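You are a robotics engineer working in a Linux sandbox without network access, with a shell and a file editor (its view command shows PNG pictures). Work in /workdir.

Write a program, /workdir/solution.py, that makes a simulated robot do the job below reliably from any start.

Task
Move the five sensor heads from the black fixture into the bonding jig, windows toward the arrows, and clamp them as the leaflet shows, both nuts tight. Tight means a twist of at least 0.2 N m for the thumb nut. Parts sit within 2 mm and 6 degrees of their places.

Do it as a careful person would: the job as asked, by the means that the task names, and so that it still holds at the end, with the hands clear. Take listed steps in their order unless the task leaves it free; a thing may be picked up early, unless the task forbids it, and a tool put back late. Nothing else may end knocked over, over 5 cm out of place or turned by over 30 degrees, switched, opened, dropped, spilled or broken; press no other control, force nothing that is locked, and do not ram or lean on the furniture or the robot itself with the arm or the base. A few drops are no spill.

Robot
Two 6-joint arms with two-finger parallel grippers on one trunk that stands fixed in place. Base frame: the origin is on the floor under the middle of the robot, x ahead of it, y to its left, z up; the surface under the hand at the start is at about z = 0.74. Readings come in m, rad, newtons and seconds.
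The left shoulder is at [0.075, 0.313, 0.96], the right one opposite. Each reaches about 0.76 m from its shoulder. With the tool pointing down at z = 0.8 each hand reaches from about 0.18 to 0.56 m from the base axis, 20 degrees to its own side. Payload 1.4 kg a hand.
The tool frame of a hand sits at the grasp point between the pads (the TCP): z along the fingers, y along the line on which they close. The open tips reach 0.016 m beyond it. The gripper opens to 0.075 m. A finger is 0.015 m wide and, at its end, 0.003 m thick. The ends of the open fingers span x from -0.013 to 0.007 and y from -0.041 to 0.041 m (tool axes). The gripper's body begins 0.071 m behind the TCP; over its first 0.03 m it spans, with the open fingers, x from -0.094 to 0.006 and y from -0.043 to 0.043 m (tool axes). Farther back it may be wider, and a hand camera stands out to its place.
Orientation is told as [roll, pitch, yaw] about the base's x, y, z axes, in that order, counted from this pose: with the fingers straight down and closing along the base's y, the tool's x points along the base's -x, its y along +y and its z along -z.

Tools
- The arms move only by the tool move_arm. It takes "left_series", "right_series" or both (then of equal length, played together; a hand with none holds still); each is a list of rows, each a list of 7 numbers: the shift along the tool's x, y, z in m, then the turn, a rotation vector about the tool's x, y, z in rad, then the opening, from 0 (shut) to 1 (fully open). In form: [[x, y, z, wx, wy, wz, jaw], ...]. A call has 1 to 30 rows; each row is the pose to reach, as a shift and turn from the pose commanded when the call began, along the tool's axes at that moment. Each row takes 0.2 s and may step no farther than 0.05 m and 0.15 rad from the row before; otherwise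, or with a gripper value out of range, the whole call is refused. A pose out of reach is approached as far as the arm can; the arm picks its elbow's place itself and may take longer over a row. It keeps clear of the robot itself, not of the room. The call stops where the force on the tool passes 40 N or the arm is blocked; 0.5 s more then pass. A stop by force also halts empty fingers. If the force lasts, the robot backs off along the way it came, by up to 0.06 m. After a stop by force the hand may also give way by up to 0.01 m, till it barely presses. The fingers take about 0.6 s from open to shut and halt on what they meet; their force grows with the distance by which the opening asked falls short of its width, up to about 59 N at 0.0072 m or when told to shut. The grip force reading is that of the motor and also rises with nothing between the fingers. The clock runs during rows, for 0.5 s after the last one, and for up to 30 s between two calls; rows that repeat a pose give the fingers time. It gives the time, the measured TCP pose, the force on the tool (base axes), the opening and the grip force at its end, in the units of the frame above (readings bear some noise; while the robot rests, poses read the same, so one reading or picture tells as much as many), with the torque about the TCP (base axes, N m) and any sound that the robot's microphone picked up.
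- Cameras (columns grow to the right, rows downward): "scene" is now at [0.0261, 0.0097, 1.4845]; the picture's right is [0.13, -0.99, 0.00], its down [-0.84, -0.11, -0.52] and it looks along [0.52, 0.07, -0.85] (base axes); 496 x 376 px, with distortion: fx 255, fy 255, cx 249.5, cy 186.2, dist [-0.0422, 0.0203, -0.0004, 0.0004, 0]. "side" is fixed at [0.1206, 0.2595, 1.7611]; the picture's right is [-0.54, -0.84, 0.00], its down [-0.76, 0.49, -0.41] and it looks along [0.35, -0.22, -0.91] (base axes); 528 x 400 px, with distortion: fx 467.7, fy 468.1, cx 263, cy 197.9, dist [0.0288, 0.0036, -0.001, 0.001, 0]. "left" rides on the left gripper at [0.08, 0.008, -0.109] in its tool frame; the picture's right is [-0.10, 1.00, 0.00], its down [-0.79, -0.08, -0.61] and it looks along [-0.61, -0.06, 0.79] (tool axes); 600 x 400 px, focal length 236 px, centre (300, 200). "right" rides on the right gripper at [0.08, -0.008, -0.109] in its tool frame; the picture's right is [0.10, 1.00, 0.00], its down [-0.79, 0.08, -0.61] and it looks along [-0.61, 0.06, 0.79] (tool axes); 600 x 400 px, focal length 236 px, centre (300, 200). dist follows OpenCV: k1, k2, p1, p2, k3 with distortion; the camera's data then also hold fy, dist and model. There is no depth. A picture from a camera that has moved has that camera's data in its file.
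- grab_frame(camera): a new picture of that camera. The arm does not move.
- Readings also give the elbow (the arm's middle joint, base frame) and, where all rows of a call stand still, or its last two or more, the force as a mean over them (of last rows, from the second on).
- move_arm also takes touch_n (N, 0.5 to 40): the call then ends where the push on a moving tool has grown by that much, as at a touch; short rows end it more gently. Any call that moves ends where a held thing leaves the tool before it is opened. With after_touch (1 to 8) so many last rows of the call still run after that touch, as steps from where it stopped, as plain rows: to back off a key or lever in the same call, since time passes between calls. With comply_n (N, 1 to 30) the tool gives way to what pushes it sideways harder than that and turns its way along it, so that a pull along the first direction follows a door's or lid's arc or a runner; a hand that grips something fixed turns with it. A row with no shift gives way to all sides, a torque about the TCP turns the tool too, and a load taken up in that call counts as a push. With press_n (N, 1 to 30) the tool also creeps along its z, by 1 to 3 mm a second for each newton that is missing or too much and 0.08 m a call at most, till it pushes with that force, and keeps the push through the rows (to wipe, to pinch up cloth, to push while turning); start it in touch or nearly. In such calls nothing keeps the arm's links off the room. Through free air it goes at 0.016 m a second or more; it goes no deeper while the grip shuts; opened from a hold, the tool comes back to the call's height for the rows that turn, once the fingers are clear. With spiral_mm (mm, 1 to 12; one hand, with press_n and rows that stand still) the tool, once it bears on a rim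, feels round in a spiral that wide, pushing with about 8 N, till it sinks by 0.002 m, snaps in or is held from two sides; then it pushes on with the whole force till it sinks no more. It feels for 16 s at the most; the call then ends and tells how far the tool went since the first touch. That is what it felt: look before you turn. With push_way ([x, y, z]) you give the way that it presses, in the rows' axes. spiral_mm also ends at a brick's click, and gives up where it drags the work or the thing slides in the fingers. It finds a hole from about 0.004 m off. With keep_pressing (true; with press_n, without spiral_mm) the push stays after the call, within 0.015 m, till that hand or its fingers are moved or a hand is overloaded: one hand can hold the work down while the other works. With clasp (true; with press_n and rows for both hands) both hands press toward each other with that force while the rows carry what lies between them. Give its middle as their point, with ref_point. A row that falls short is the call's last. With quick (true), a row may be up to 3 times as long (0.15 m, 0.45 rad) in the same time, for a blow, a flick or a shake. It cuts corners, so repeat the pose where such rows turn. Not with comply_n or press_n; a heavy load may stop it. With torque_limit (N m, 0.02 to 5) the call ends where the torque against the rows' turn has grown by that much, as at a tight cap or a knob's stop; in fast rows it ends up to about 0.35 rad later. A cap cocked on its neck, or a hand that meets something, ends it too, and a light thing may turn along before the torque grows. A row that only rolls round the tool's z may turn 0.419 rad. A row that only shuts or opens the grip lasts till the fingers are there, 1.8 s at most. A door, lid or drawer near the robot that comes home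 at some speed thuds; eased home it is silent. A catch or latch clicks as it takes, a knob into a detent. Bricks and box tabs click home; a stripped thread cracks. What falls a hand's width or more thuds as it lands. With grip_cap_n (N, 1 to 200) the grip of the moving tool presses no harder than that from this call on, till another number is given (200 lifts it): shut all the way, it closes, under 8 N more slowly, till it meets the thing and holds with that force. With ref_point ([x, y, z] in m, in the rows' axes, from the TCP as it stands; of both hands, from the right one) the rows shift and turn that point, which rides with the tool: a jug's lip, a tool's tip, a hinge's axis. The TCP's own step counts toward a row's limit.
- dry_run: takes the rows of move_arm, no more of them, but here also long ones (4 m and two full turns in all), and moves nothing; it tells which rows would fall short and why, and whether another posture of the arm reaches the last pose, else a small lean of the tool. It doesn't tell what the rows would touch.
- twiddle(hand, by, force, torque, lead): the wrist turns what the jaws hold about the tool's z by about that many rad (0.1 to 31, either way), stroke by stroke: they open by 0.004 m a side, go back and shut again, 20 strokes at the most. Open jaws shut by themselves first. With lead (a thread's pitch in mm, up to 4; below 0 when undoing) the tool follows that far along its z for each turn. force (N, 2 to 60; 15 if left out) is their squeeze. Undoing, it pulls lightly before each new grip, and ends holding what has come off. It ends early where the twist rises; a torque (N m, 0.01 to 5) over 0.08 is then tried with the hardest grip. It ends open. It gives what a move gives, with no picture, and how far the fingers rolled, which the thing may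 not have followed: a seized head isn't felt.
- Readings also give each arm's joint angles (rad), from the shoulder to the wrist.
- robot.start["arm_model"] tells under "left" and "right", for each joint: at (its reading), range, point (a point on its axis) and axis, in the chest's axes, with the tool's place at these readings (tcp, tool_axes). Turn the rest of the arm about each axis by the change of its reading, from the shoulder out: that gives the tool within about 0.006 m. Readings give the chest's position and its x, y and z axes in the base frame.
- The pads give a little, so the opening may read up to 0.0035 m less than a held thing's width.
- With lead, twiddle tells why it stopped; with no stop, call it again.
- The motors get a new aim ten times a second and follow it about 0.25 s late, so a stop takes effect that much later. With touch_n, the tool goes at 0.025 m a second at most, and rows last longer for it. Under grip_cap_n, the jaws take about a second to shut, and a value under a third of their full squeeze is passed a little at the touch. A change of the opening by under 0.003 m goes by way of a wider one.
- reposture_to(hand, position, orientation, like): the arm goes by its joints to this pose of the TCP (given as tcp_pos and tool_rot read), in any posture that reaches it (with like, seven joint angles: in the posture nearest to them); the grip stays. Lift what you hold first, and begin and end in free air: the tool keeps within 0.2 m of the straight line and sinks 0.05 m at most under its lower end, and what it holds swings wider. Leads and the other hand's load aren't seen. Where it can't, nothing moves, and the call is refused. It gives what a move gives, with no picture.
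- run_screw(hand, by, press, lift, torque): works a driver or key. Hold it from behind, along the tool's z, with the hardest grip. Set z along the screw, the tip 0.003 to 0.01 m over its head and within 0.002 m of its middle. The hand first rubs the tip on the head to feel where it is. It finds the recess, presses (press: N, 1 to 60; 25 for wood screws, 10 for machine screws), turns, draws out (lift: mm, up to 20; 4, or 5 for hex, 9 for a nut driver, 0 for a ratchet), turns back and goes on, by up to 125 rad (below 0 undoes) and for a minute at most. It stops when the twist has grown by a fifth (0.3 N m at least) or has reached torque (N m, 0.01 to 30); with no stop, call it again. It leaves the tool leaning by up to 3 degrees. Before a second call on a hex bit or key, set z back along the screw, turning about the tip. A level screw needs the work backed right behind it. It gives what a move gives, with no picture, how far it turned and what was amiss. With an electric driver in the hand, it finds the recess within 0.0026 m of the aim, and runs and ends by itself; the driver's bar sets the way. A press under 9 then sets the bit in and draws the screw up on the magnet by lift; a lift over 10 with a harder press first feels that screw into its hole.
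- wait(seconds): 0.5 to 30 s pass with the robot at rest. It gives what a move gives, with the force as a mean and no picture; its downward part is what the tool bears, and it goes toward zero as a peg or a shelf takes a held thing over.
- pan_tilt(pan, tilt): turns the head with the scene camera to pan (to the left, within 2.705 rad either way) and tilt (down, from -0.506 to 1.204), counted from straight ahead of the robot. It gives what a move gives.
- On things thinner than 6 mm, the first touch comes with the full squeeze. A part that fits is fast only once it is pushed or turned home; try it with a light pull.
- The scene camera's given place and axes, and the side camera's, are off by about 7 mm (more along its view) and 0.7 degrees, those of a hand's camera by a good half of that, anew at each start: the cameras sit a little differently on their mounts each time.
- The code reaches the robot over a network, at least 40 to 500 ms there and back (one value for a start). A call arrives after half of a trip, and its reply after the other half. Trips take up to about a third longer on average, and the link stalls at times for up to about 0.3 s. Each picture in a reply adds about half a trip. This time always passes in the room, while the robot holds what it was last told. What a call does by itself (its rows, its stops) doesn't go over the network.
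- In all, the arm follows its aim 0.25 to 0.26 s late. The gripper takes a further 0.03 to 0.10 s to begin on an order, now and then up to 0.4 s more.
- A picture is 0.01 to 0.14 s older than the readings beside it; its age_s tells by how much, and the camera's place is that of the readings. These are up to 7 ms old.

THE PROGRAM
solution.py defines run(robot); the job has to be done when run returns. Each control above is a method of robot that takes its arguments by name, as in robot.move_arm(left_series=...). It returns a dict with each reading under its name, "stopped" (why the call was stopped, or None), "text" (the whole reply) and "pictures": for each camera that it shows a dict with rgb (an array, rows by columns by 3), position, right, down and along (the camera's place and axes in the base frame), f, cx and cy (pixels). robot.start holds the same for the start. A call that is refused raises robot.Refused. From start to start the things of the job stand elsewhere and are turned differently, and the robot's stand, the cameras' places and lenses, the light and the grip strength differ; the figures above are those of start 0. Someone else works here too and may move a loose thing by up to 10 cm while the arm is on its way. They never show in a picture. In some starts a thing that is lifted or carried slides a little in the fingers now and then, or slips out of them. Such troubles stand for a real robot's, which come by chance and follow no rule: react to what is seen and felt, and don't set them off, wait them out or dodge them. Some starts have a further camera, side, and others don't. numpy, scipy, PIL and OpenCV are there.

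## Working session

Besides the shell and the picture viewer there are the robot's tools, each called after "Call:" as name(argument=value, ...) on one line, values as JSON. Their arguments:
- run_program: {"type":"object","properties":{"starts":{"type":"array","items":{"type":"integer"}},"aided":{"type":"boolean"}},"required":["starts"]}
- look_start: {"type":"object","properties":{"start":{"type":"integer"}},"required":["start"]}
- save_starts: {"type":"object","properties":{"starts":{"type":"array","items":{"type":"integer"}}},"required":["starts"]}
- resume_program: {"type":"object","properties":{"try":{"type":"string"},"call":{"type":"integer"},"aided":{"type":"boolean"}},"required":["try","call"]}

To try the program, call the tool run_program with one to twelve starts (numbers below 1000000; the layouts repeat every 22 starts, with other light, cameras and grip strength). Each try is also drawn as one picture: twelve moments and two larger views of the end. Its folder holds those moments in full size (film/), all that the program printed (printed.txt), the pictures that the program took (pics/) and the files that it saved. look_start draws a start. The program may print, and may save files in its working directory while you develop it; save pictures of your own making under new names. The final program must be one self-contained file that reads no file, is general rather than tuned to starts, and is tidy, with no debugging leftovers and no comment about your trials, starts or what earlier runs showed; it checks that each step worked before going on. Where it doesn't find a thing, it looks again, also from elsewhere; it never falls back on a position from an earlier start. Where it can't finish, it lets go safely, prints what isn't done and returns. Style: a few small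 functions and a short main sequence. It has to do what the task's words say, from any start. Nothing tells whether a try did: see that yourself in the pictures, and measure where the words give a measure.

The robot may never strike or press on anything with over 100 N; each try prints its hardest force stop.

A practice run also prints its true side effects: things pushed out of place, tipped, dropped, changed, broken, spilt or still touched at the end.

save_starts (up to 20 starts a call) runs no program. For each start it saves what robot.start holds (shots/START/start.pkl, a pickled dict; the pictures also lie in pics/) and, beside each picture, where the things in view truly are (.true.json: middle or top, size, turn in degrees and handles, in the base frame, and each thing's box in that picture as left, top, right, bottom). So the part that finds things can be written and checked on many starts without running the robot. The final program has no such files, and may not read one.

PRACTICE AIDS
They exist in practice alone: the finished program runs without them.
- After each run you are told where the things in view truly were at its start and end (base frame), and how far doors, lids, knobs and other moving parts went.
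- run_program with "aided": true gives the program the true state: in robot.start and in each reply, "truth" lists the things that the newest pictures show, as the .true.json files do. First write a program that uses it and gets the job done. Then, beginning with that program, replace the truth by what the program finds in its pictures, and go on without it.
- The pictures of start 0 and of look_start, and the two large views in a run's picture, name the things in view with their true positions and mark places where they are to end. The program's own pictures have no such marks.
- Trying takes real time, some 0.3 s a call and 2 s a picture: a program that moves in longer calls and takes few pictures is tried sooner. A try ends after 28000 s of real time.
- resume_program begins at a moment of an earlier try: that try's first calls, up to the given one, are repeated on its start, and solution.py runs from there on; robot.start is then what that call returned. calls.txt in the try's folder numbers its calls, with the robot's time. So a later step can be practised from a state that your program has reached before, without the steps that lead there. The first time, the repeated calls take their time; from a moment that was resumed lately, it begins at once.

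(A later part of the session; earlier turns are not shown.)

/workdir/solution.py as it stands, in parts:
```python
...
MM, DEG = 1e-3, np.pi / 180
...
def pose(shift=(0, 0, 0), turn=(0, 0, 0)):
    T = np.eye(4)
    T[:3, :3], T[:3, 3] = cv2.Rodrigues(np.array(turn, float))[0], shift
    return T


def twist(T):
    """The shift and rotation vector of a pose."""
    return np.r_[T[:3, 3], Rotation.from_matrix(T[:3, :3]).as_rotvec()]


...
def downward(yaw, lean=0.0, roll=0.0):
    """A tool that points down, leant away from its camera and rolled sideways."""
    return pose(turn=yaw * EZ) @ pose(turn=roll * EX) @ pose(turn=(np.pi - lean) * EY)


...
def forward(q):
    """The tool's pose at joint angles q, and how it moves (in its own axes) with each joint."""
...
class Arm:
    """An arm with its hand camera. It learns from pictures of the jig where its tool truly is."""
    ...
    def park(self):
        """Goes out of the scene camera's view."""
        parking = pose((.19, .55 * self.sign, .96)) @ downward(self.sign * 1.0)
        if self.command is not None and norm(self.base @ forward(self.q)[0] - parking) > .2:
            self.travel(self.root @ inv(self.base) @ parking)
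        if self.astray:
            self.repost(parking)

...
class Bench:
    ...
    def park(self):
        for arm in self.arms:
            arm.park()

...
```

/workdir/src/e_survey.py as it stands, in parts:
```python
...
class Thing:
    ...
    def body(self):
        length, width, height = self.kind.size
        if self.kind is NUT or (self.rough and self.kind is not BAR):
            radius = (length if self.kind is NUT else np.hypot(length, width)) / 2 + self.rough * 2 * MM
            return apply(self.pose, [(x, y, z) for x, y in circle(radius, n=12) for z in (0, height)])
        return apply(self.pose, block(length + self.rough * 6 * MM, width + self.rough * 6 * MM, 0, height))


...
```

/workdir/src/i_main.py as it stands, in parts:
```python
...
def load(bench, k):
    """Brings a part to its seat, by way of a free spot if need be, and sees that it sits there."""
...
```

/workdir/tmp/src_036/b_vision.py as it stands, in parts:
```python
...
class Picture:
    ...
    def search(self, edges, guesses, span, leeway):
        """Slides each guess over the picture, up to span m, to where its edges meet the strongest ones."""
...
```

```bash
cd /workdir && cat src/e_survey.py src/b_vision.py; cat mk.py harness.py; ls runs | tail -30
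```

```text
# ---------------------------------------------------------------- finding things on the table

CELL = 2 * MM


class Thing:
    """A part, the pose it was last seen in, whether that is rough, and the number of the seat that it sits in."""

    def __init__(self, kind, T, rough=True):
        self.kind, self.pose, self.rough, self.seat = kind, T, rough, None

    def body(self):
        length, width, height = self.kind.size
        if self.kind is NUT or (self.rough and self.kind is not BAR):
            radius = (length if self.kind is NUT else np.hypot(length, width)) / 2 + self.rough * 2 * MM
            return apply(self.pose, [(x, y, z) for x, y in circle(radius, n=12) for z in (0, height)])
        return apply(self.pose, block(length + self.rough * 6 * MM, width + self.rough * 6 * MM, 0, height))


class TopView:
    """A picture laid flat on the table, and how much warmer, greener and lighter than the table each place is."""

    def __init__(self, picture):
        self.picture = picture
        x, y = np.meshgrid(np.arange(-.32, .36, CELL), np.arange(-.72, .66, CELL), indexing="ij")
        self.places = np.dstack([x, y, 0 * x])
        px, self.shown = picture.project(self.places)
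        for planes in picture.screens:
            self.shown[self.shown] = ~hidden(planes, picture.camera[:3, 3], self.places[self.shown], 6 * MM)
        shade = np.log(picture.colours(px) + 12)
        middle = shade[self.shown & (np.abs(x) < .2) & (np.abs(y) < .45)]
        shade = shade - np.median(middle[middle @ BLUER >= np.percentile(middle @ BLUER, 40)], 0)
        self.warm, self.green, self.light = (cv2.blur(shade @ tint, (2, 2)) for tint in (-BLUER, GREENER, BRIGHTER))
        self.grey = (self.warm > .15) & (self.warm < .55) & (np.abs(self.green) < .07) & (self.light > -.55)

    def patches(self, mask, height, closing=1, opening=3):
        """The pose, length, width and cells of each patch of a mask, taken to lie at some height."""
        mask = (mask & self.shown).astype(np.uint8)
        for operation, size in (cv2.MORPH_CLOSE, closing), (cv2.MORPH_OPEN, opening):
            mask = cv2.morphologyEx(mask, operation, np.ones((size, size)))
        count, labels = cv2.connectedComponents(mask)
        for cells in (labels == k for k in range(1, count)):
            (x, y), sides, angle = cv2.minAreaRect(self.raised(self.places[cells], height)[:, :2].astype(np.float32))
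            yield flat(x, y, height, (angle + 90 * (sides[0] < sides[1])) * DEG), max(sides), min(sides), cells

    def raised(self, places, height):
        eye = self.picture.camera[:3, 3]
        return eye + (places - eye) * (height - eye[2]) / (places[..., 2:] - eye[2])

    def oblongs(self, mask, height, length, width):
        """The poses of the patches that have about this size, the likeliest first."""
        found = [(abs(np.log(a / length)) + abs(np.log(b / width)), T) for T, a, b, _ in self.patches(mask, height, 5, 5)]
        return [T for miss, T in sorted(found, key=lambda item: item[0]) if miss < .6]


def find_jig(picture):
    """The jig's pose: a grey plate of the right size whose edges fit, with its blue arrows toward -x."""
    view = TopView(picture)
    for T in view.oblongs(view.grey, 0, .27, .096):
        ways = [T @ pose(turn=turn * EZ) for turn in (np.pi / 2, -np.pi / 2)]
        arrows = np.array([[(x, y, 0) for x in (-28, -25, -22)] for y in POCKETS]) * MM
        T = max(ways, key=lambda T: (np.log(picture.colours(picture.project(apply(T, arrows))[0]) + 12) @ BLUER).max(1).sum())
        doubt = spread(np.array([10, 10, 3]), np.array([.3, .3, 3]))
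        jig, matched = max((picture.fit(JIG_EDGES, T @ flat(x, 0, 0), doubt, (5, 5, 3, 2, 1.5)) for x in (-.005, 0, .005)),
                           key=lambda fit: fit[1].sum())
        if matched.mean() > .5:
            return jig
    return None


def find_leaflet(view):
    """The body of the leaflet's stand, from the near edge of its big white face."""
    for _, length, width, cells in view.patches(view.grey & (view.light > -.25) & (view.places[..., 0] > .05), TABLE, 5, 9):
        if .3 < length < .8 and np.abs(view.places[cells][:, 1]).min() < .3:
            outline = view.raised(view.places[cells], TABLE)[:, :2]
            ring = outline[ConvexHull(outline).vertices]
            a, b = max(zip(ring, np.roll(ring, -1, 0)), key=lambda side: side[0][1] - side[1][1])
            T = flat(*(a + b) / 2, TABLE, np.arctan2(b[0] - a[0], a[1] - b[1]))
            across = apply(inv(T), np.c_[outline, 0 * outline[:, 0]])
            ends = across[across[:, 0] < .015, 1]
            return [apply(T, [(x, y, z) for x, z in ((0, 0), (.19, 0), (.09, .27)) for y in (ends.min(), ends.max())])]
    return []


class Scenery:
    """The fixture, the tray and the leaflet: what the hands must clear and what parts may lie on."""

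    def __init__(self, view):
        self.leaflet = find_leaflet(view)
        self.blocks, self.trays = list(JIG_BLOCKS), []
        for T in view.oblongs((view.light < -.7) & (view.green < .25), 14 * MM, .21, .085)[:1]:
            guesses = [flat(*T[:2, 3], 0, heading(T) + np.pi / 2) @ flat(x, y, 0) for x in (-.005, .005) for y in (-.01, 0, .01)]
            doubt = spread(np.array([10, 10, .3]), np.array([.3, .3, 3]))
            T = max((view.picture.fit(FIXTURE_EDGES, T, doubt, (5, 3, 2, 1.5)) for T in guesses), key=lambda fit: fit[1].sum())[0]
            self.fixture = T
            self.blocks += [apply(T, corners) for corners in FIXTURE_BLOCKS]
        self.rims = []
        for T in view.oblongs((view.warm > .25) & (view.green < -.055), TABLE + 6 * MM, .25, .14)[:1]:
            self.tray = T
            self.blocks.append(apply(T, block(250, 140, -6, -2) * MM))
            self.rims += [apply(T, (block(250, 6, -6, 2) + (0, y, 0)) * MM) for y in (-69, 69)]
            self.rims += [apply(T, (block(6, 140, -6, 2) + (x, 0, 0)) * MM) for x in (-124, 124)]

    def level(self, x, y, more=()):
        """The height of what a part at this place lies on, of the scenery and some more bodies."""
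        tops = [(np.array([x, y, body[:, 2].max() - MM]), solid(body)) for body in (*self.blocks, *more)]
        return max([TABLE, *(point[2] + MM for point, planes in tops if outside(planes, point) < 0)])

    def rest(self, view, kind, T):
        """The pose of a part that a patch at T shows, on whatever lies under it."""
        for level in sorted({TABLE, *(body[:, 2].max() for body in self.blocks)}, reverse=True):
            x, y, _ = view.raised(T[:3, 3], level + .6 * kind.size[2])
            if self.level(x, y) > level - .1 * MM:
                return flat(x, y, level, heading(T))

    def parts(self, view):
        """The parts that a top view shows."""
        found = []
        for T, length, width, cells in view.patches(view.warm > .7, 0):
            brass = np.median(view.green[cells] / view.warm[cells] - .15 * (view.warm[cells] - 1)) > .095
            found += [(NUT if brass else PAD, T)] * (.01 < length < .08)
        found += [(BAR, T) for T, length, _, _ in view.patches(view.green > .28, 0, 5) if length > .12]
        colourful = cv2.dilate(((view.warm > .7) | (view.green > .28)).astype(np.uint8), np.ones((9, 9))) > 0
        found += [(HEAD, T) for T, length, width, cells in view.patches(view.grey & ~colourful, 0)
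                  if length < .034 and width > .009 and view.light[cells].std() > .06]
        eye = view.picture.camera[:3, 3]
        return [Thing(kind, self.rest(view, kind, T)) for kind, T in found
                if not any(hidden(solid(body), eye, T[None, :3, 3], 3 * MM)[0] for body in self.leaflet)]
def block(length, width, low, high):
    """The corners of an upright box about the z axis."""
    return np.array(list(itertools.product((-length / 2, length / 2), (-width / 2, width / 2), (low, high))))


def solid(points):
    """The bounding planes of the convex body around some points."""
    return np.unique(ConvexHull(points).equations.round(7), axis=0)


def outside(planes, points):
    return (points @ planes[:, :3].T + planes[:, 3]).max(-1)


def hidden(planes, eye, points, margin):
    """Which points a body, grown by margin, hides from the eye."""
    a = planes[:, :3] @ eye + planes[:, 3] - margin
    b = points @ planes[:, :3].T + planes[:, 3] - margin
    t = a / np.where(a == b, 1e-12, a - b)
    return np.where(a >= b, t, 0).max(1).clip(0) < np.where(a < b, t, 1).min(1).clip(None, 1)


# ---------------------------------------------------------------- what the things look like

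BLUER, GREENER, BRIGHTER, ANY = np.array([-1., 0, 1]), np.array([-.5, 1, -.5]), np.ones(3) / 3, np.zeros(3)
EDGE, OUTLINE, CREASE = (0, 1, 1), (0, 1, 0), (0, 0, 1)


def line(a, b, faces, tint, shown, step):
    """Samples along an edge (in mm): place, direction, the normals of its two faces, the change of
    colour on its way out, and whether it shows when none, one or both of the faces do."""
    a, b = np.array(a, float), np.array(b, float)
    n = max(1, int(norm(b - a) / step))
    return [np.r_[(a + (b - a) * (k + .5) / n) * MM, (b - a) / norm(b - a), *faces, tint, shown] for k in range(n)]


def prism(corners, top, bottom=None, tint=ANY, shown=EDGE, step=2.0):
    """The edges of an upright prism on a counter-clockwise polygon; without bottom, of its top alone."""
    ring = np.array(corners, float)
    sides = np.roll(ring, -1, 0) - ring
    normals = np.c_[sides[:, 1], -sides[:, 0], 0 * ring[:, 0]] / norm(sides, axis=1)[:, None]
    rows = []
    for a, b, n, before in zip(ring, ring + sides, normals, np.roll(normals, 1, 0)):
        rows += line([*a, top], [*b, top], (EZ, n), tint, shown, step)
        if bottom is not None:
            rows += line([*a, bottom], [*b, bottom], (-EZ, n), tint, shown, step)
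            rows += line([*a, bottom], [*a, top], (before, n), tint, OUTLINE, step)
    return rows


def oblong(length, width, x=0.0, y=0.0):
    return [(x + i * length / 2, y + j * width / 2) for i, j in ((-1, -1), (1, -1), (1, 1), (-1, 1))]


def circle(radius, x=0.0, y=0.0, n=24):
    a = np.arange(n) * 2 * np.pi / n
    return np.c_[x + radius * np.cos(a), y + radius * np.sin(a)]


POCKETS = np.arange(-2, 3) * 36.0
STUDS = np.array([-108.0, 108.0])


def jig_edges():
    rows = prism(oblong(95, 269), -.6, tint=BLUER, shown=OUTLINE, step=6)
    rows += prism(oblong(35.7, 183.6), 3.5, step=6) + prism(oblong(8, 110, -40.85), 0, step=7)
    for y in POCKETS:
        rows += prism([(-31.7, y), (-21.4, y - 5.7), (-21.4, y + 5.7)], 0, tint=-BLUER, step=3)
        for rim in oblong(27.2, 19.3, 0, y), oblong(23.2, 15.2, 0, y)[::-1]:
            rows += prism(rim, 5.85, tint=-BRIGHTER, shown=CREASE, step=6)
    for y in STUDS:
        rows += prism(circle(5.9, 0, y), 21.6, shown=CREASE) + prism(circle(2.07, 0, y, 8), 43, shown=OUTLINE)
        rows += [row for row in prism(circle(2.97, 0, y), 40, 26) if row[5] > .9]
    for x, y in oblong(75.9, 250):
        rows += prism(circle(1.85, x, y, 8), 4, tint=BRIGHTER)
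    return np.array(rows)


def shaped(corners, top, bottom, tint, step=1.5):
    """The edges of a prism whose outline shows a change of tint and whose creases show any change."""
    return prism(corners, top, bottom, tint, OUTLINE, step) + prism(corners, top, None, ANY, CREASE, step)


class Kind:
    """A sort of thing: its size in mm, its edges, the turns that leave it alike, how high it is gripped."""

    def __init__(self, name, size, edges, turns, entry, grip_height=3, squeeze=4.5, likeness=.55):
        self.name, self.size, self.edges, self.likeness = name, np.array(size) * MM, np.array(edges), likeness
        self.turns, self.grip_height = np.arange(turns) * 2 * np.pi / turns, grip_height * MM
        self.headings = np.arange(-4, 5, 2) * DEG if size[0] > 100 else np.arange(0, 360 / turns, 15) * DEG
        self.entry, self.squeeze, self.corners = entry * MM, squeeze * MM, block(*self.size[:2], 0, self.size[2])

    def alike(self, T):
        return [T @ pose(turn=turn * EZ) for turn in self.turns]


JIG_EDGES = jig_edges()
JIG_BLOCKS = [block(96, 270, -12, 0) * MM, block(36, 184, 0, 4) * MM,
              *((block(w, w, 0, top) + (0, y, 0)) * MM for y in STUDS for w, top in ((12, 22), (6, 43)))]
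FIXTURE_EDGES = np.array(prism(oblong(70, 200), 22, -12, BRIGHTER, OUTLINE, 4))
FIXTURE_BLOCKS = [block(70, 200, -12, 22) * MM, block(40, 230, -12, 0) * MM]
WINDOW = prism(oblong(8.5, 7.9, -3.97), 10.4, tint=BRIGHTER, step=1)
LABEL = prism(oblong(6.2, 5.4, 5.7, -2.6), 10, tint=BRIGHTER, step=1.3)
HEAD_TOP = np.array(prism(oblong(21.1, 13.05), 10, step=1.5) + WINDOW + LABEL)
HEAD = Kind("sensor head", (21, 13, 10), prism(oblong(21.1, 13.05), 10, shown=OUTLINE, step=1.5) + WINDOW + LABEL, 1, 2, 4.2)
PAD = Kind("pressure pad", (26, 18, 11), shaped(oblong(25.94, 17.98), 10.8, .2, BLUER), 2, 4)
BAR = Kind("clamp bar", (240, 18, 11), shaped(oblong(240.1, 18), 10.73, .45, -GREENER, 3) +
           [row for x in STUDS for row in prism(circle(3.45, x, 0, 16), 10.73, tint=BRIGHTER)], 2, 22.2, 3, 9)
BAR_MARKS = np.array([row for row in prism(oblong(240.1, 18), 10.73, .45, step=1.5) if abs(row[4]) > .9] +
                     [row for x in STUDS for row in prism(circle(3.45, x, 0), 10.73)])
NUT = Kind("thumb nut", (24.6, 24.6, 14), shaped(circle(12.32, n=40), 13.8, 4.2, BLUER) +
           prism(circle(3.2, n=12), 13.8, tint=BRIGHTER), 24, 5, 4, 6, .38)


# ---------------------------------------------------------------- pictures

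class Picture:
    """A camera's picture, with the camera's pose and the bodies that stand in its view."""

    def __init__(self, data, camera, screens=()):
        self.rgb = data["rgb"].astype(np.float32)
        self.camera, self.screens = camera, list(screens)
        self.focal = np.array([data["f"], data.get("fy", data["f"])])
        self.centre = np.array([data["cx"], data["cy"]])
        self.lens = data.get("dist", np.zeros(5))

    def project(self, points):
        """The pixels of points, and which of them lie in the picture."""
        c = apply(inv(self.camera), points)
        x, y = np.moveaxis(c[..., :2] / np.maximum(c[..., 2:], 1e-3), -1, 0).clip(-2, 2)
        k1, k2, p1, p2, k3 = self.lens
        r = x * x + y * y
        g = 1 + r * (k1 + r * (k2 + r * k3))
        px = np.stack([x * g + 2 * p1 * x * y + p2 * (r + 2 * x * x),
                       y * g + 2 * p2 * x * y + p1 * (r + 2 * y * y)], -1) * self.focal + self.centre
        return px, (px > 3).all(-1) & (px < np.array(self.rgb.shape[1::-1]) - 4).all(-1)

    def displaced(self, point, shift, leeway):
        """The likeliest motion of a point that shifts its pixel; leeway holds the ways it may go, as columns."""
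        goal, way = self.project(point)[0] + shift, np.zeros(3)
        for _ in range(2):
            px = self.project(point + leeway @ way)[0]
            J = (self.project(point + leeway @ way + leeway.T / 10)[0] - px).T * 10
            way = np.linalg.lstsq(J, goal - px + J @ way)[0]
        return leeway @ way

    def colours(self, px):
        px = px.astype(np.float32)
        return cv2.remap(self.rgb, px[..., 0], px[..., 1], cv2.INTER_CUBIC).clip(0, 255)

    def showing(self, edges, T, margin):
        """The edge samples of a thing at T that the camera can see."""
        eye, points = self.camera[:3, 3], apply(T, edges[:, :3])
        back = apply(inv(T), eye) - edges[:, :3]
        faces = ((back * edges[:, 6:9]).sum(1) > 0).astype(int) + ((back * edges[:, 9:12]).sum(1) > 0)
        keep = (edges[np.arange(len(edges)), 15 + faces] > 0) & self.project(points)[1]
        for planes in self.screens:
            keep &= ~hidden(planes, eye, points, margin)
        return edges[keep]

    def normals(self, edges, T):
        """The pixels of edge samples, and the way out across the edge at each."""
        px, ahead, out = (self.project(apply(T, edges[:, :3] + 1e-4 * d))[0]
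                          for d in (0, edges[:, 3:6], edges[:, 9:12]))
        normal = (ahead - px)[:, ::-1] * (1, -1) / (norm(ahead - px, axis=1)[:, None] + 1e-12)
        return px, normal * np.where((normal * (out - px)).sum(1) < 0, -1, 1)[:, None]

    def find_edges(self, edges, T, reach):
        """For each sample: its normal in the picture, the nearest fitting edge along it, and if there is one."""
        px, normal = self.normals(edges, T)
        along, s = normal[:, ::-1] * (1, -1), np.arange(-reach - 1, reach + 1.1, .5)
        grid = px[:, None] + s[:, None] * normal[:, None]
        profile = np.mean([self.colours(grid + k * along[:, None]) for k in (-1, 0, 1)], 0)
        rise = norm(profile[:, 2:] - profile[:, :-2], axis=2)
        shade = np.log(profile + 12)
        tinted = ((shade[:, 2:] - shade[:, :-2]) * edges[:, None, 12:15]).sum(2) > .025
        tinted |= ~edges[:, 12:15].any(1)[:, None]
        a, b, c = rise[:, :-2], rise[:, 1:-1], rise[:, 2:]
        score = np.sqrt(b) * ((b >= a) & (b > c) & (b > 6) & tinted[:, 1:-1]) * np.exp(-(s[2:-2] / reach) ** 2)
        offset = s[2:-2] + .25 * (a - c) / np.minimum(a - 2 * b + c, -1e-6)
        found = px + offset[np.arange(len(px)), score.argmax(1)][:, None] * normal
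        bold = edges[:, 12:15].any(1) & (edges[:, 16] > 0)
        return normal, found, (score.max(1) > 0) & (bold | (reach < 4.5))

    def misses(self, edges, T, normal, found, good):
        """For each sample: by how many pixels it misses its edge, if it has one, and how that changes with T."""
        miss = ((self.project(apply(T, edges[:, :3]))[0] - found) * normal).sum(1)
        M = inv(self.camera) @ T
        c = apply(M, edges[:, :3])
        g = np.c_[normal, -(normal * c[:, :2]).sum(1) / c[:, 2]] @ M[:3, :3] * self.focal[0] / c[:, 2:]
        return np.c_[miss, good, g, np.cross(edges[:, :3], g)]

    def fit(self, edges, guess, doubt, reaches=(6, 3, 2, 1.5), about=np.eye(4), start=None, others=()):
        """The pose at which a thing's edges match this picture and some others, and which samples do. The guess
        is good to within doubt, which is told for a frame that rides on the thing at about."""
        T, trust = guess if start is None else start, carried(about).T @ np.diag(doubt ** -2) @ carried(about)
        for reach in reaches:
            views = [(picture, picture.showing(edges, T, MM)) for picture in (self, *others)]
            if min(len(seen) for _, seen in views) < 10:
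                return guess, np.zeros(1, bool)
            views = [(picture, seen, picture.find_edges(seen, T, reach)) for picture, seen in views]
            for _ in range(4):
                rows = np.vstack([picture.misses(seen, T, *found) for picture, seen, found in views])
                miss, good, J, scale = rows[:, 0], rows[:, 1] > 0, rows[:, 2:], reach / 3
                w = good / (scale * (1 + (miss / scale) ** 2)) ** 2
                step = np.linalg.solve(J.T @ (J * w[:, None]) + trust, J.T @ (w * miss) + trust @ twist(inv(guess) @ T))
                T = T @ pose(-step[:3], -step[3:])
        return T, good & (np.abs(miss) < .7)

    def search(self, edges, guesses, span, leeway):
        """Slides each guess over the picture, up to span m, to where its edges meet the strongest ones."""
        shade = cv2.GaussianBlur(np.sqrt(self.rgb), (0, 0), .7)
        dx, dy = (cv2.Sobel(shade, cv2.CV_32F, *order) / 8 for order in ((1, 0), (0, 1)))
        r = 1 + int(span * self.focal[0] / norm(guesses[0][:3, 3] - self.camera[:3, 3]))
        maps, found = {}, []
        for T in guesses:
            seen = self.showing(edges, T, 0)
            if len(seen) < 10:
                continue
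            px, normal = self.normals(seen, T)
            score = np.zeros((2 * r + 1, 2 * r + 1), np.float32)
            for (u, v), k, tint in zip(px.round().astype(int), np.arctan2(*normal.T[::-1]) * 8 / np.pi, seen[:, 12:15]):
                key = (round(k) % 16, *tint)
                if key not in maps:
                    a = key[0] * np.pi / 8
                    across, along = dx * np.cos(a) + dy * np.sin(a), dy * np.cos(a) - dx * np.sin(a)
                    rise = norm(across, axis=2) * (across @ tint >= 0) - norm(along, axis=2)
                    maps[key] = np.pad(cv2.dilate(rise.clip(0, .5).astype(np.float32), None), r)
                score += maps[key][v:v + 2 * r + 1, u:u + 2 * r + 1]
            score = cv2.GaussianBlur(score, (0, 0), .8)
            shift = np.array(np.unravel_index(score.argmax(), score.shape))[::-1] - r
            moved = self.displaced(apply(T, seen[:, :3]).mean(0), shift, T[:3, :3] @ leeway)
            found.append((score.max() / len(seen), T, pose(moved) @ T))
        return [item[1:] for item in sorted(found, key=lambda item: -item[0])]

    def contrast(self, edges, T):
        """How much the colour changes across some edges; the near ones count more."""
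        seen = self.showing(edges, T, MM)
        if len(seen) < 3:
            return 0
        px, normal = self.normals(seen, T)
        inner, outer = np.sqrt(self.colours(np.stack([px - normal, px + normal])))
        nearness = 1 / norm(apply(T, seen[:, :3]) - self.camera[:3, 3], axis=1)
        return np.average(norm(outer - inner, axis=1).clip(0, 1), weights=nearness)

    def find(self, kind, guesses, span, doubt, about=np.eye(4)):
        """The pose of a part that lies within span of one of some guesses, and the share of its edges that fit."""
        starts = self.search(kind.edges, guesses, span, about[:3, :3] * doubt[:3])[:8]
        if kind is BAR and starts:
            guess, T = starts[0]
            T = self.fit(kind.edges, guess, doubt, (3, 2, 1.5), about, T)[0]
            T = T @ pose((inv(T) @ guess)[0, 3] * EX)
            x = max(np.arange(-2 * span, 2 * span, .4 * MM),
                    key=lambda x: self.contrast(BAR_MARKS, T @ pose(x * EX)) - .03 * (x / span) ** 2)
            starts = [(guess @ pose(x * EX), T @ pose(x * EX))]
        fits = [self.fit(kind.edges, guess, doubt, (3, 2, 1.5, 1.5), about, T) for guess, T in starts]
        if kind is HEAD:
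            fits = sorted(fits, key=lambda fit: self.fit(HEAD_TOP, fit[0], doubt / 100, (1.5,))[1].mean())[-1:]
        return max(((T, matched.mean()) for T, matched in fits), key=lambda fit: fit[1], default=(guesses[0], 0))
import sys,glob
body=''.join(open(f).read().rstrip('\n')+'\n\n\n' for f in sorted(glob.glob('/workdir/src/*.py'))).rstrip('\n')+'\n'
for f in sys.argv[1:]:
    if ':' in f: a,b=f.split(':'); body+=f'\nRESUME=({a!r},{b})\n'
    else: body+='\n\n'+open(f).read()
open('/workdir/solution.py','w').write(body); compile(body,'s','exec'); print(len(body.splitlines()),'lines')
# ======== development harness
import pickle, time as _time, traceback
np.set_printoptions(precision=2, suppress=True, linewidth=200)
LOG=[]
RESUME=globals().get('RESUME')
def note(tag,**k):
    if tag=='mark': return mark(k['bench'])
    if tag=='trouble': print('T',Spy.n,k['why'][:70])
    if tag=='plan':
        m,t=k['move'],k['thing']; g=m.grip
        k=dict(what=t.kind.name,at=t.pose,arm=m.arm.side,grip='y%.0f l%.0f r%.0f a%.0f'%(g.yaw/DEG,g.lean/DEG,g.roll/DEG,g.along*1000),to=m.target,cost=m.cost)
    LOG.append(dict(tag=tag,n=Spy.n,**k))
def tw(T): return twist(T)/spread(1,1)
class _P(pickle.Pickler):
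    def persistent_id(s,o):
        if isinstance(o,Kind): return 'kind:'+o.name
        if isinstance(o,Spy): return 'robot:'
        if isinstance(o,type) and globals().get(o.__name__) is o and o.__name__ not in ('Rotation','ConvexHull'): return 'class:'+o.__name__
def mark(*state):
    with open(f'state_{Spy.n}.pkl','wb') as f: _P(f).dump(state)
def restore(robot):
    class U(pickle.Unpickler):
        def persistent_load(s,p):
            a,b=p.split(':')
            return robot if a=='robot' else globals()[b] if a=='class' else {k.name:k for k in (HEAD,PAD,BAR,NUT)}[b]
    Spy.n=RESUME[1]
    return U(open(f'/workdir/runs/{RESUME[0]}/state_{RESUME[1]}.pkl','rb')).load()
if RESUME:
    def _init(s,robot): s.__dict__.update(restore(robot)[0].__dict__)
    Bench.__init__=_init
    pass
class Spy:
    n=0
    def __init__(s,r): s.r=r; s.start=r.start; s.Refused=r.Refused; s.last=r.start; s.truth=r.start.get('truth'); LOG.append(dict(tag='start',n=0,r=r.start))
    def __getattr__(s,name):
        def f(**k):
            r=getattr(s.r,name)(**k); Spy.n+=1
            if 'time' in r: s.last=r
            if r.get('truth'): s.truth=r['truth']
            keep={a:b for a,b in r.items()}
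            if r.get('pictures'): keep['pictures']={c:{**p,'rgb':cv2.imencode('.png',p['rgb'])[1]} for c,p in r['pictures'].items()}
            LOG.append(dict(tag='call',n=Spy.n,name=name,args=k,r=keep))
            return r
        return f
_run=run
def run(robot):
    try: _run(Spy(robot))
    except Exception: print(traceback.format_exc()[-700:])
    finally: pickle.dump(LOG,open('log.pkl','wb'))
036_start54
036_start57
036_start60
036_start61
036_start62
036_start64
037_start67
037_start68
037_start69
037_start74
037_start77
037_start78
037_start81
037_start82
037_start84
037_start85
037_start86
037_start87
038_start100
038_start104
038_start106
038_start107
038_start88
038_start89
038_start90
038_start91
038_start92
038_start96
038_start97
038_start99
```

```bash
cd /workdir && cat lg.py tt.py tmp/s6.py tmp/by.py tmp/v.py tmp/ed.py; python3 lg.py 038_start99 330 480 plan,trouble,skip,early
```

```text
import sys
exec(open('dv.py').read())
L=load(sys.argv[1]); a,b=int(sys.argv[2]),int(sys.argv[3]); tags=sys.argv[4].split(',') if len(sys.argv)>4 else None
def f(v,k=''):
    if isinstance(v,np.ndarray):
        if v.shape==(4,4): return str(tw(v).round(1)) if k not in('tool',) else str((v[:3,3]*1000).round(1))
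        return str((v*(1000 if k in('step',) else 1)).round(1))
    if isinstance(v,(float,np.floating)): return '%.2f'%(v*(1000 if k in('high','height','gap') else 1))
    return str(v)
for l in L:
    if a<=l['n']<=b and l['tag'] not in('call','start','survey') and (tags is None or l['tag'] in tags):
        print(l['n'],l['tag'],' '.join(f'{k}={f(v,k)}' for k,v in l.items() if k not in('n','tag','shot','cam','before','kind','side')))
import pickle,sys,numpy as np
# true places near a point: RUN a b x y [radius]
L=pickle.load(open(f'/workdir/runs/{sys.argv[1]}/log.pkl','rb')); a,b=int(sys.argv[2]),int(sys.argv[3]); c=np.array([float(x) for x in sys.argv[4:6]])/1000; r=float(sys.argv[6])/1000 if len(sys.argv)>6 else .02; old=None
for l in L:
    if l['tag']=='call' and a<=l['n']<=b and l['r'].get('truth'):
        s=' '.join('%s(%.0f,%.0f,%.0f t%s y%.0f)'%(t['name'].split()[-1],*np.array(t['centre'])*1000,t.get('tilt'),t['yaw']) for t in l['r']['truth'] if np.hypot(*(t['centre'][:2]-c))<r)
        if s!=old: print(l['n'],s)
        old=s
exec(open('dv.py').read())
D=pickle.load(open('tmp/D.pkl','rb')); K={k.name:k for k in(HEAD,PAD,NUT,BAR)}
print(len(FINGER_DOTS),{k.name:len(v) for k,v in GRIPS.items()})
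class R0: pass
f=lambda m:'NONE' if m.arm is None else '%.1f%s y%d l%d r%d a%d'%(m.cost,m.arm.side[0],round(m.grip.yaw/DEG),round(m.grip.lean/DEG),round(m.grip.roll/DEG),round(m.grip.along*1000))
for s,d in D.items():
    r=R0(); r.start=d['start']; b=Bench.__new__(Bench); b.arms=[Arm(r,x) for x in('left','right')]; b.on_jig=[]
    for a in b.arms: a.root=inv(d['jig'])@a.base
    b.scenery=Scenery(TopView(Picture(d['scene'],d['cam'])))
    b.loose=[Thing(K[t['name']],inv(d['jig'])@flat(*t['centre'][:2],t['centre'][2]-t['size'][2]/2,t['yaw']*DEG),False) for t in d['truth'] if t['name'] in K]
    out='%d'%(s-22); t0=time.time()
    for t in sorted(b.loose,key=lambda t:t.kind is not BAR):
        spots=list(itertools.islice(free_spots(b,t),8)); m=Move(b.arms,t.kind,t.pose,spots,b.solids(t))
        if m.cost>3.5: out+=' | %s(%.0f,%.0f) %s'%(t.kind.name.split()[-1],*t.pose[:2,3]*1000,f(m))
        if t.kind is BAR and m.arm: t.pose=m.target
    print(out,'%.0fs'%(time.time()-t0))
import pickle,glob,numpy as np
R=[]
for f in sorted(glob.glob('runs/03[067]_*/log.pkl')):
    L=pickle.load(open(f,'rb'))
    for l in L:
        if l['tag']=='call' and l['name']=='move_arm':
            s=list(l['args'])[0][:-7]; r=l['r']; j=r[s+'_joint angles']
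            if j[0]>.93 or 'out of reach' in r['text']: R.append((round(j[0],2),f[5:16],s[0],l['n'],j[1],j[3],r[s+'_elbow'],r[s+'_tcp_pos'],r['text'].split('out of reach')[1][35:120] if 'out of reach' in r['text'] else ''))
seen=set()
for x in sorted(R,reverse=True):
    k=(x[1],x[2],x[3]//30)
    if k not in seen and (x[0]>1.0 or x[-1]): seen.add(k); print(*x)
import sys
exec(open('dv.py').read())
L=load(sys.argv[1]); ns=[int(x) for x in sys.argv[2].split(',')]; K={k.name:k for k in(HEAD,PAD,NUT,BAR)}; ims=[]
box=eval(sys.argv[3]) if len(sys.argv)>3 else None; sc=int(sys.argv[4]) if len(sys.argv)>4 else 2
for n in ns:
    ls=[l for l in L if l['n']==n and l['tag'] in('inhand','locate')]; lk=[l for l in L if l['n']==n and l['tag']=='look'][-1]
    p=Picture(lk['shot'],lk['cam'],[solid(apply(lk['tool'],p)) for p in(*fingers(lk['gap']),PALM)])
    im=overlay(p,[(JIG_EDGES,np.eye(4))]+[(K[l['kind']].edges,l['T']) for l in ls[-1:] if l['T'] is not None],sc,None,gamma=.8)
    if box: im=im[box[1]*sc:box[3]*sc,box[0]*sc:box[2]*sc].copy()
    ims.append(label(im,str(n)))
mont(ims,'tmp/a.png',max(1,1500//ims[0].shape[1]))
def sub(f,a,b,n=1):
    p='/workdir/src/'+f+'.py'; s=open(p).read()
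    assert s.count(a)>=1 and (n==0 or s.count(a)==n),(f,a,s.count(a))
    open(p,'w').write(s.replace(a,b))
def redef(f,head,new):
    """replace the def/class that starts with head (with its indentation) by new"""
    p='/workdir/src/'+f+'.py'; L=open(p).read().split('\n')
    i=[k for k,l in enumerate(L) if l.startswith(head)]; assert len(i)==1,(f,head,i); i=i[0]
    ind=len(head)-len(head.lstrip()); j=i+1
    while j<len(L) and (not L[j].strip() or len(L[j])-len(L[j].lstrip())>ind): j+=1
    while not L[j-1].strip(): j-=1
    open(p,'w').write('\n'.join(L[:i]+(new.strip('\n').split('\n') if new.strip() else [])+L[j:]))
340 early what=pressure pad at=[  85.1  -81.   -12.    -0.    -0.  -141. ] now=1.86 later=1.86
346 plan what=pressure pad at=[-81.9 -54.  -12.    0.    0.  167.3] arm=right grip=y0 l25 r0 a0 to=[  0.  -72.    9.8   0.    0.    0. ] cost=0.39
390 plan what=pressure pad at=[-214.2  -44.   -12.     0.     0.   178.6] arm=left grip=y0 l20 r0 a0 to=[  0.  -36.    9.8   0.    0.    0. ] cost=0.60
391 trouble why=the left arm stopped: out of reach
426 early what=pressure pad at=[  85.1  -80.9  -12.    -0.    -0.  -141.4] now=1.86 later=1.86
432 plan what=pressure pad at=[-214.3  -44.1  -12.     0.     0.   178.5] arm=left grip=y0 l20 r0 a0 to=[  0.  -36.    9.8   0.    0.    0. ] cost=1.11
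433 trouble why=the left arm stopped: out of reach
468 early what=pressure pad at=[  85.2  -80.9  -12.    -0.    -0.  -142. ] now=1.86 later=1.86
474 plan what=pressure pad at=[-214.5  -44.3  -12.     0.     0.   178.6] arm=left grip=y0 l20 r0 a0 to=[  0.  -36.    9.8   0.    0.    0. ] cost=1.61
475 trouble why=the left arm stopped: out of reach
```

```bash
cd /workdir && sed -i 's#runs/03\[067\]_\*#runs/038_*#' tmp/by.py && python3 tmp/by.py | cut -c1-260; python3 lg.py 038_start99 0 345 plan,trouble,skip,early; python3 lg.py 038_start99 476 1200 plan,trouble,skip; python3 - <<'E'
import pickle
L=pickle.load(open('/workdir/runs/038_start99/log.pkl','rb'))
for l in L:
    if l['tag']=='call' and l['n'] in (391,520): print(l['n'],l['r']['text'][:900]); print(len(list(l['args'].values())[0]))
E
```

```text
1.04 038_start99 r 520 0.447 1.936 [0.1279, -0.1838, 1.198] [0.2936, 0.0083, 0.8252]  row 12 (row 12: the arm would meet the robot's body; short by 0.007 m and 0.0 rad)
r
1.04 038_start90 l 577 0.942 1.258 [0.177, 0.0979, 1.115] [0.2729, -0.097, 0.7752] 
1.04 038_start90 l 569 0.939 1.26 [0.1782, 0.099, 1.1158] [0.2681, -0.0966, 0.7773] 
1.03 038_start99 r 692 0.454 1.936 [0.1291, -0.183, 1.197] [0.295, 0.0082, 0.8234]  row 12 (row 12: the arm would meet the robot's body; short by 0.004 m and 0.0 rad)
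r
1.03 038_start99 r 606 0.454 1.932 [0.129, -0.183, 1.1969] [0.2942, 0.0078, 0.8238]  row 12 (row 12: the arm would meet the robot's body; short by 0.004 m and 0.0 rad)
r
0.96 038_start99 l 733 0.461 2.0 [0.1381, 0.187, 1.1968] [0.2825, -0.009, 0.8025]  row 14 (row 14: the arm would meet the robot's body; short by 0.012 m and 0.0 rad)
r
0.96 038_start99 l 647 0.456 2.007 [0.1381, 0.1879, 1.1972] [0.2828, -0.0089, 0.8024]  row 15 (row 15: the arm would meet the robot's body; short by 0.012 m and 0.0 rad)
r
0.96 038_start99 l 561 0.459 2.002 [0.1379, 0.1879, 1.1969] [0.2833, -0.0095, 0.8029]  row 15 (row 15: the arm would meet the robot's body; short by 0.013 m and 0.0 rad)
r
0.96 038_start99 l 475 0.457 2.005 [0.138, 0.1882, 1.1971] [0.2835, -0.0089, 0.8028]  row 14 (row 14: the arm would meet the robot's body; short by 0.013 m and 0.0 rad)
r
0.96 038_start99 l 433 0.456 2.009 [0.138, 0.1881, 1.1971] [0.2827, -0.0104, 0.8026]  row 14 (row 14: the arm would meet the robot's body; short by 0.013 m and 0.0 rad)
r
0.96 038_start99 l 391 0.456 2.011 [0.1382, 0.188, 1.197] [0.2826, -0.0073, 0.8019]  row 14 (row 14: the arm would meet the robot's body; short by 0.012 m and 0.0 rad)
r
38 early what=clamp bar at=[140.9 -61.3 -12.    0.    0.   96.1] now=9.08 later=9.08
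38 plan what=clamp bar at=[140.9 -61.3 -12.    0.    0.   96.1] arm=left grip=y0 l40 r16 a-54 to=[-160.  -40.  -12.    0.    0.  -70.] cost=9.08
60 early what=pressure pad at=[  85.2  -81.   -12.    -0.    -0.  -142.4] now=1.91 later=1.91
62 early what=pressure pad at=[ 159.7 -217.1  -12.    -0.    -0.  -105.3] now=5.03 later=5.03
62 plan what=pressure pad at=[ 159.7 -217.1  -12.    -0.    -0.  -105.3] arm=right grip=y90 l40 r8 a0 to=[-220.  -40.  -12.    0.    0.    0.] cost=5.03
84 plan what=sensor head at=[ 19.5 207.2  22.3  -0.   -0.  -90.6] arm=left grip=y0 l25 r0 a0 to=[  0.  -72.    3.8   0.    0.    0. ] cost=0.58
133 plan what=sensor head at=[ 19.5 246.3  22.3  -0.   -0.  -90.8] arm=left grip=y0 l20 r0 a0 to=[  0.  -36.    3.8   0.    0.    0. ] cost=0.38
178 plan what=sensor head at=[ 19.3 285.1  22.3  -0.   -0.  -90.5] arm=left grip=y0 l20 r0 a0 to=[0.  0.  3.8 0.  0.  0. ] cost=0.40
219 plan what=sensor head at=[ 19.9 325.5  22.3  -0.   -0.  -90.2] arm=left grip=y0 l15 r0 a0 to=[ 0.  36.   3.8  0.   0.   0. ] cost=0.45
260 plan what=sensor head at=[ 20.9 365.9  22.3  -0.   -0.  -90.6] arm=left grip=y0 l15 r0 a0 to=[ 0.  72.   3.8  0.   0.   0. ] cost=0.67
306 plan what=pressure pad at=[-115.1   -4.6  -12.     0.     0.   172.7] arm=left grip=y0 l25 r0 a0 to=[  0.  -72.    9.8   0.    0.    0. ] cost=0.34
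308 trouble why=the pressure pad is not where it was
340 early what=pressure pad at=[  85.1  -81.   -12.    -0.    -0.  -141. ] now=1.86 later=1.86
516 plan what=pressure pad at=[-214.3  -44.3  -12.     0.     0.   178.6] arm=right grip=y0 l30 r0 a0 to=[  0.  -36.    9.8   0.    0.    0. ] cost=1.93
520 trouble why=the right arm stopped: out of reach
560 plan what=pressure pad at=[-214.6  -44.5  -12.     0.     0.    -1.5] arm=left grip=y0 l20 r0 a0 to=[  0.  -36.    9.8   0.    0.    0. ] cost=2.12
561 trouble why=the left arm stopped: out of reach
602 plan what=pressure pad at=[-214.   -44.   -12.     0.     0.   178.5] arm=right grip=y0 l30 r0 a0 to=[  0.  -36.    9.8   0.    0.    0. ] cost=2.43
606 trouble why=the right arm stopped: out of reach
646 plan what=pressure pad at=[-214.1  -44.1  -12.     0.     0.   178.6] arm=left grip=y0 l20 r0 a0 to=[  0.  -36.    9.8   0.    0.    0. ] cost=2.60
647 trouble why=the left arm stopped: out of reach
688 plan what=pressure pad at=[-214.4  -44.1  -12.     0.     0.   178.5] arm=right grip=y0 l30 r0 a0 to=[  0.  -36.    9.8   0.    0.    0. ] cost=2.94
692 trouble why=the right arm stopped: out of reach
732 plan what=pressure pad at=[-214.1  -44.2  -12.     0.     0.   178.5] arm=left grip=y0 l20 r0 a0 to=[  0.  -36.    9.8   0.    0.    0. ] cost=3.11
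733 trouble why=the left arm stopped: out of reach
391 time: 716.5
left_tcp_pos: [0.2826, -0.0073, 0.8019]
left_tool_rot: [-0.087, -0.365, 0.009]
left_force: [-0.3, 2.1, 2.5]
left_wrist_torque: [0.1, 0.03, -0.05]
left_finger_gap: 0.0334
left_finger_force: 0.1
left_joint angles: [0.962, 0.456, 0.0, 2.011, 0.389, 1.817, 0.918]
left_elbow: [0.1382, 0.188, 1.197]
left hand out of reach, approached as far as the arm can: row 14 (row 14: the arm would meet the robot's body; short by 0.012 m and 0.0 rad)
right_tcp_pos: [0.1819, -0.5444, 0.9659]
right_tool_rot: [-0.044, 0.054, -0.942]
right_force: [0.3, 0.6, -0.5]
right_wrist_torque: [-0.03, -0.03, 0.05]
right_finger_gap: 0.0749
right_finger_force: 0.0
right_joint angles: [-1.059, 0.215, 0.0, 1.655, 1.321, 1.62, -0.117]
right_elbow: [0.097, -0.367, 1.2181]
left joints allow a turn about the tool's z of: [2.443, -1.047]
chest position: [0.0001, 0.0, 0.96]
chest axes: [[1.0, 0.0, 0.0], [0.0, 1.0, 0.0]
18
520 time: 1045.5
left_tcp_pos: [0.1752, 0.5465, 0.9566]
left_tool_rot: [0.003, -0.023, 1.014]
left_force: [1.0, 0.1, -0.7]
left_wrist_torque: [0.04, 0.01, 0.05]
left_finger_gap: 0.0744
left_finger_force: 0.1
left_joint angles: [-1.117, 0.15, 0.0, 1.754, 1.216, 1.571, -0.103]
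left_elbow: [0.0859, 0.353, 1.221]
right_tcp_pos: [0.2936, 0.0083, 0.8252]
right_tool_rot: [-0.054, -0.539, 0.043]
right_force: [1.4, 1.1, 2.9]
right_wrist_torque: [-0.02, 0.08, 0.04]
right_finger_gap: 0.0334
right_finger_force: 0.1
right_joint angles: [1.038, 0.447, 0.0, 1.936, 0.49, 2.047, 0.944]
right_elbow: [0.1279, -0.1838, 1.198]
right hand out of reach, approached as far as the arm can: row 12 (row 12: the arm would meet the robot's body; short by 0.007 m and 0.0 rad)
right joints allow a turn about the tool's z of: [1.047, -2.618]
chest position: [0.0001, 0.0, 0.96]
chest axes: [[1.0, 0.0, 0.0], [0.0, 1.0, 0.0], 
19
```

```bash
cd /workdir && cp solution.py tmp/solution_038.py && cp -r src tmp/src_038 && cat > tmp/probe_body.py <<'E'
import re, pickle
def run(robot):
    out=[]
    arm=Arm(robot,'left'); other=Arm(robot,'right'); arm.other,other.other=other,arm
    other.park(); arm.park()
    origin=inv(arm.base@forward(arm.command)[0])
    for yaw,lean in (0,20),(0,40),(-45,20),(-90,20),(0,5):
      for y in (-.1,-.05,0,.05,.1,.15,.2):
        for x in (.2,.23,.26,.28,.3,.32,.34):
            P=[pose((.35,.3,.95))@downward(0,lean*DEG),pose((.4,y,.95))@downward(yaw*DEG,lean*DEG)]+[pose((x,y,z))@downward(yaw*DEG,lean*DEG) for z in np.arange(.96,.745,-.01)]
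            rows=[[*twist(origin@T).tolist(),1.0] for T in P]
            try: t=robot.dry_run(left_series=rows)['text']
            except robot.Refused as e: t='REF '+str(e)
            out.append((yaw,lean,x,y,t))
    pickle.dump(out,open('body.pkl','wb')); print(out[0][-1][:1500])
E
python3 mk.py tmp/probe_body.py
```

```text
1506 lines
```

Call:
run_program(starts=[99], aided=true)

```text
start 99: the program ran to its end; ended at 19 s after 247 calls; force stops 0; side effects: none; picture: runs/039_start99/film.png
truly, at the start (base frame, m): sensor head middle [0.52, 0.413, 0.779], turned -90.0 degrees; pressure pad middle [0.385, 0.046, 0.745], turned 173.0 degrees; sensor head middle [0.52, 0.374, 0.779], turned -90.0 degrees; pressure pad middle [0.585, -0.031, 0.745], turned -141.0 degrees; sensor head middle [0.52, 0.335, 0.779], turned -90.0 degrees; pressure pad middle [0.404, -0.396, 0.745], turned 17.0 degrees; sensor head middle [0.52, 0.296, 0.779], turned -90.0 degrees; pressure pad middle [0.315, -0.065, 0.745], turned 102.0 degrees; sensor head middle [0.52, 0.257, 0.779], turned -90.0 degrees; pressure pad middle [0.659, -0.171, 0.745], turned -106.0 degrees; clamp bar middle [0.641, -0.012, 0.745], turned -84.0 degrees; thumb nut middle [0.537, -0.352, 0.751], turned 158.0 degrees; thumb nut middle [0.526, -0.409, 0.747], turned 161.0 degrees; kitting tray middle [0.505, -0.255, 0.744], turned -90.0 degrees
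truly, at the end (base frame, m): sensor head middle [0.52, 0.413, 0.779], turned -90.0 degrees; pressure pad middle [0.385, 0.046, 0.745], turned 173.0 degrees; sensor head middle [0.52, 0.374, 0.779], turned -90.0 degrees; pressure pad middle [0.585, -0.031, 0.745], turned -141.0 degrees; sensor head middle [0.52, 0.335, 0.779], turned -90.0 degrees; pressure pad middle [0.404, -0.396, 0.745], turned 17.0 degrees; sensor head middle [0.52, 0.296, 0.779], turned -90.0 degrees; pressure pad middle [0.315, -0.065, 0.745], turned 102.0 degrees; sensor head middle [0.52, 0.257, 0.779], turned -90.0 degrees; pressure pad middle [0.659, -0.171, 0.745], turned -106.0 degrees; clamp bar middle [0.641, -0.012, 0.745], turned -84.0 degrees; thumb nut middle [0.537, -0.352, 0.751], turned 158.0 degrees; thumb nut middle [0.526, -0.409, 0.747], turned 161.0 degrees
left hand would fall short: row 2, 21, 22, 23, 24 (row 2: joint 4 at its end (1 is at the shoulder); short by 0.018 m and 0.0 rad; no clear posture reaches the last pose from here; it does with the tool turned by [0.0, 0.524, 0.0] rad about the base axes)
```

```bash
cd /workdir && python3 - <<'E'
import pickle,re,numpy as np
out=pickle.load(open('runs/039_start99/body.pkl','rb'))
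for o in out[:400]:
    if 'body' in o[4]: print(o[:4],o[4][:230]); break
import collections
T=collections.defaultdict(dict)
for yaw,lean,x,y,t in out:
    m=re.search(r'short: row ([\d, ]+)',t)
    rows=[int(v) for v in m.group(1).replace(' ','').strip(',').split(',')] if m else []
    rows=[r for r in rows if r>2]
    T[yaw,lean][x,y]='%.2f%s'%(.96-(rows[0]-3)*.01,'b' if 'body' in t else 'j') if rows else '  -  '
for k,v in T.items():
    print(k)
    for y in sorted({y for x,y in v}): print('%5.2f'%y,*[v[x,y] for x in sorted({x for x,y in v})])
E
```

```text
(0, 20, 0.2, -0.05) left hand would fall short: row 21, 22, 23, 24 (row 21: the arm would meet the robot's body; short by 0.011 m and 0.0 rad; no clear posture reaches the last pose from here; it does with the tool turned by [0.0, 0.524, 0.0] rad abo
(0, 20)
-0.10 0.78j 0.78j 0.78j 0.78j 0.77j   -     -  
-0.05 0.78b 0.78b 0.78b 0.78b 0.77b   -     -  
 0.00 0.78b 0.78b 0.78b 0.78b 0.77b   -     -  
 0.05 0.78b 0.78b 0.78b 0.78b 0.77b   -     -  
 0.10 0.78b 0.78b 0.78b 0.78b 0.77b   -     -  
 0.15 0.78b 0.78b 0.78b 0.78b 0.77b   -     -  
 0.20 0.81b 0.79b 0.78b 0.78b 0.77b   -     -  
(0, 40)
-0.10 0.83b 0.83b 0.83b 0.83b 0.83b 0.82b   -  
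-0.05 0.83b 0.83b 0.83b 0.83b 0.83b 0.82b   -  
 0.00 0.83b 0.83b 0.83b 0.83b 0.83b 0.82b   -  
 0.05 0.83b 0.83b 0.83b 0.83b 0.83b 0.82b   -  
 0.10 0.83b 0.83b 0.83b 0.83b 0.83b 0.82b   -  
 0.15 0.83b 0.83b 0.83b 0.83b 0.83b 0.82b   -  
 0.20 0.86b 0.86b 0.83b 0.83b 0.83b 0.82b   -  
(-45, 20)
-0.10 0.85b 0.78b 0.77b   -     -     -     -  
-0.05 0.85b 0.78b 0.77b   -     -     -     -  
 0.00 0.85b 0.78b 0.77b   -     -     -     -  
 0.05 0.85b 0.78b 0.77b   -     -     -     -  
 0.10 0.85b 0.78b 0.77b   -     -     -     -  
 0.15 0.88b 0.78b 0.77b   -     -     -     -  
 0.20 0.92b 0.78b 0.77b   -     -     -     -  
(-90, 20)
-0.10 0.87j   -     -     -     -     -     -  
-0.05 0.87b   -     -     -     -     -     -  
 0.00 0.87b   -     -     -     -     -     -  
 0.05 0.87b   -     -     -     -     -     -  
 0.10 0.87b   -     -     -     -     -     -  
 0.15 0.87b   -     -     -     -     -     -  
 0.20 0.87b   -     -     -     -     -     -  
(0, 5)
-0.10 0.96j 0.96j 0.96j 0.96j 0.96j 0.96j 0.96j
-0.05 0.96j 0.96j 0.96j 0.96j 0.96j 0.96j 0.96j
 0.00 0.75b 0.75b 0.75b   -     -     -     -  
 0.05 0.75b 0.75b 0.75b   -     -     -     -  
 0.10 0.75b 0.75b 0.75b   -     -     -     -  
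 0.15 0.75b 0.75b 0.75b   -     -     -     -  
 0.20 0.76b 0.75b 0.75b   -     -     -     -  
```

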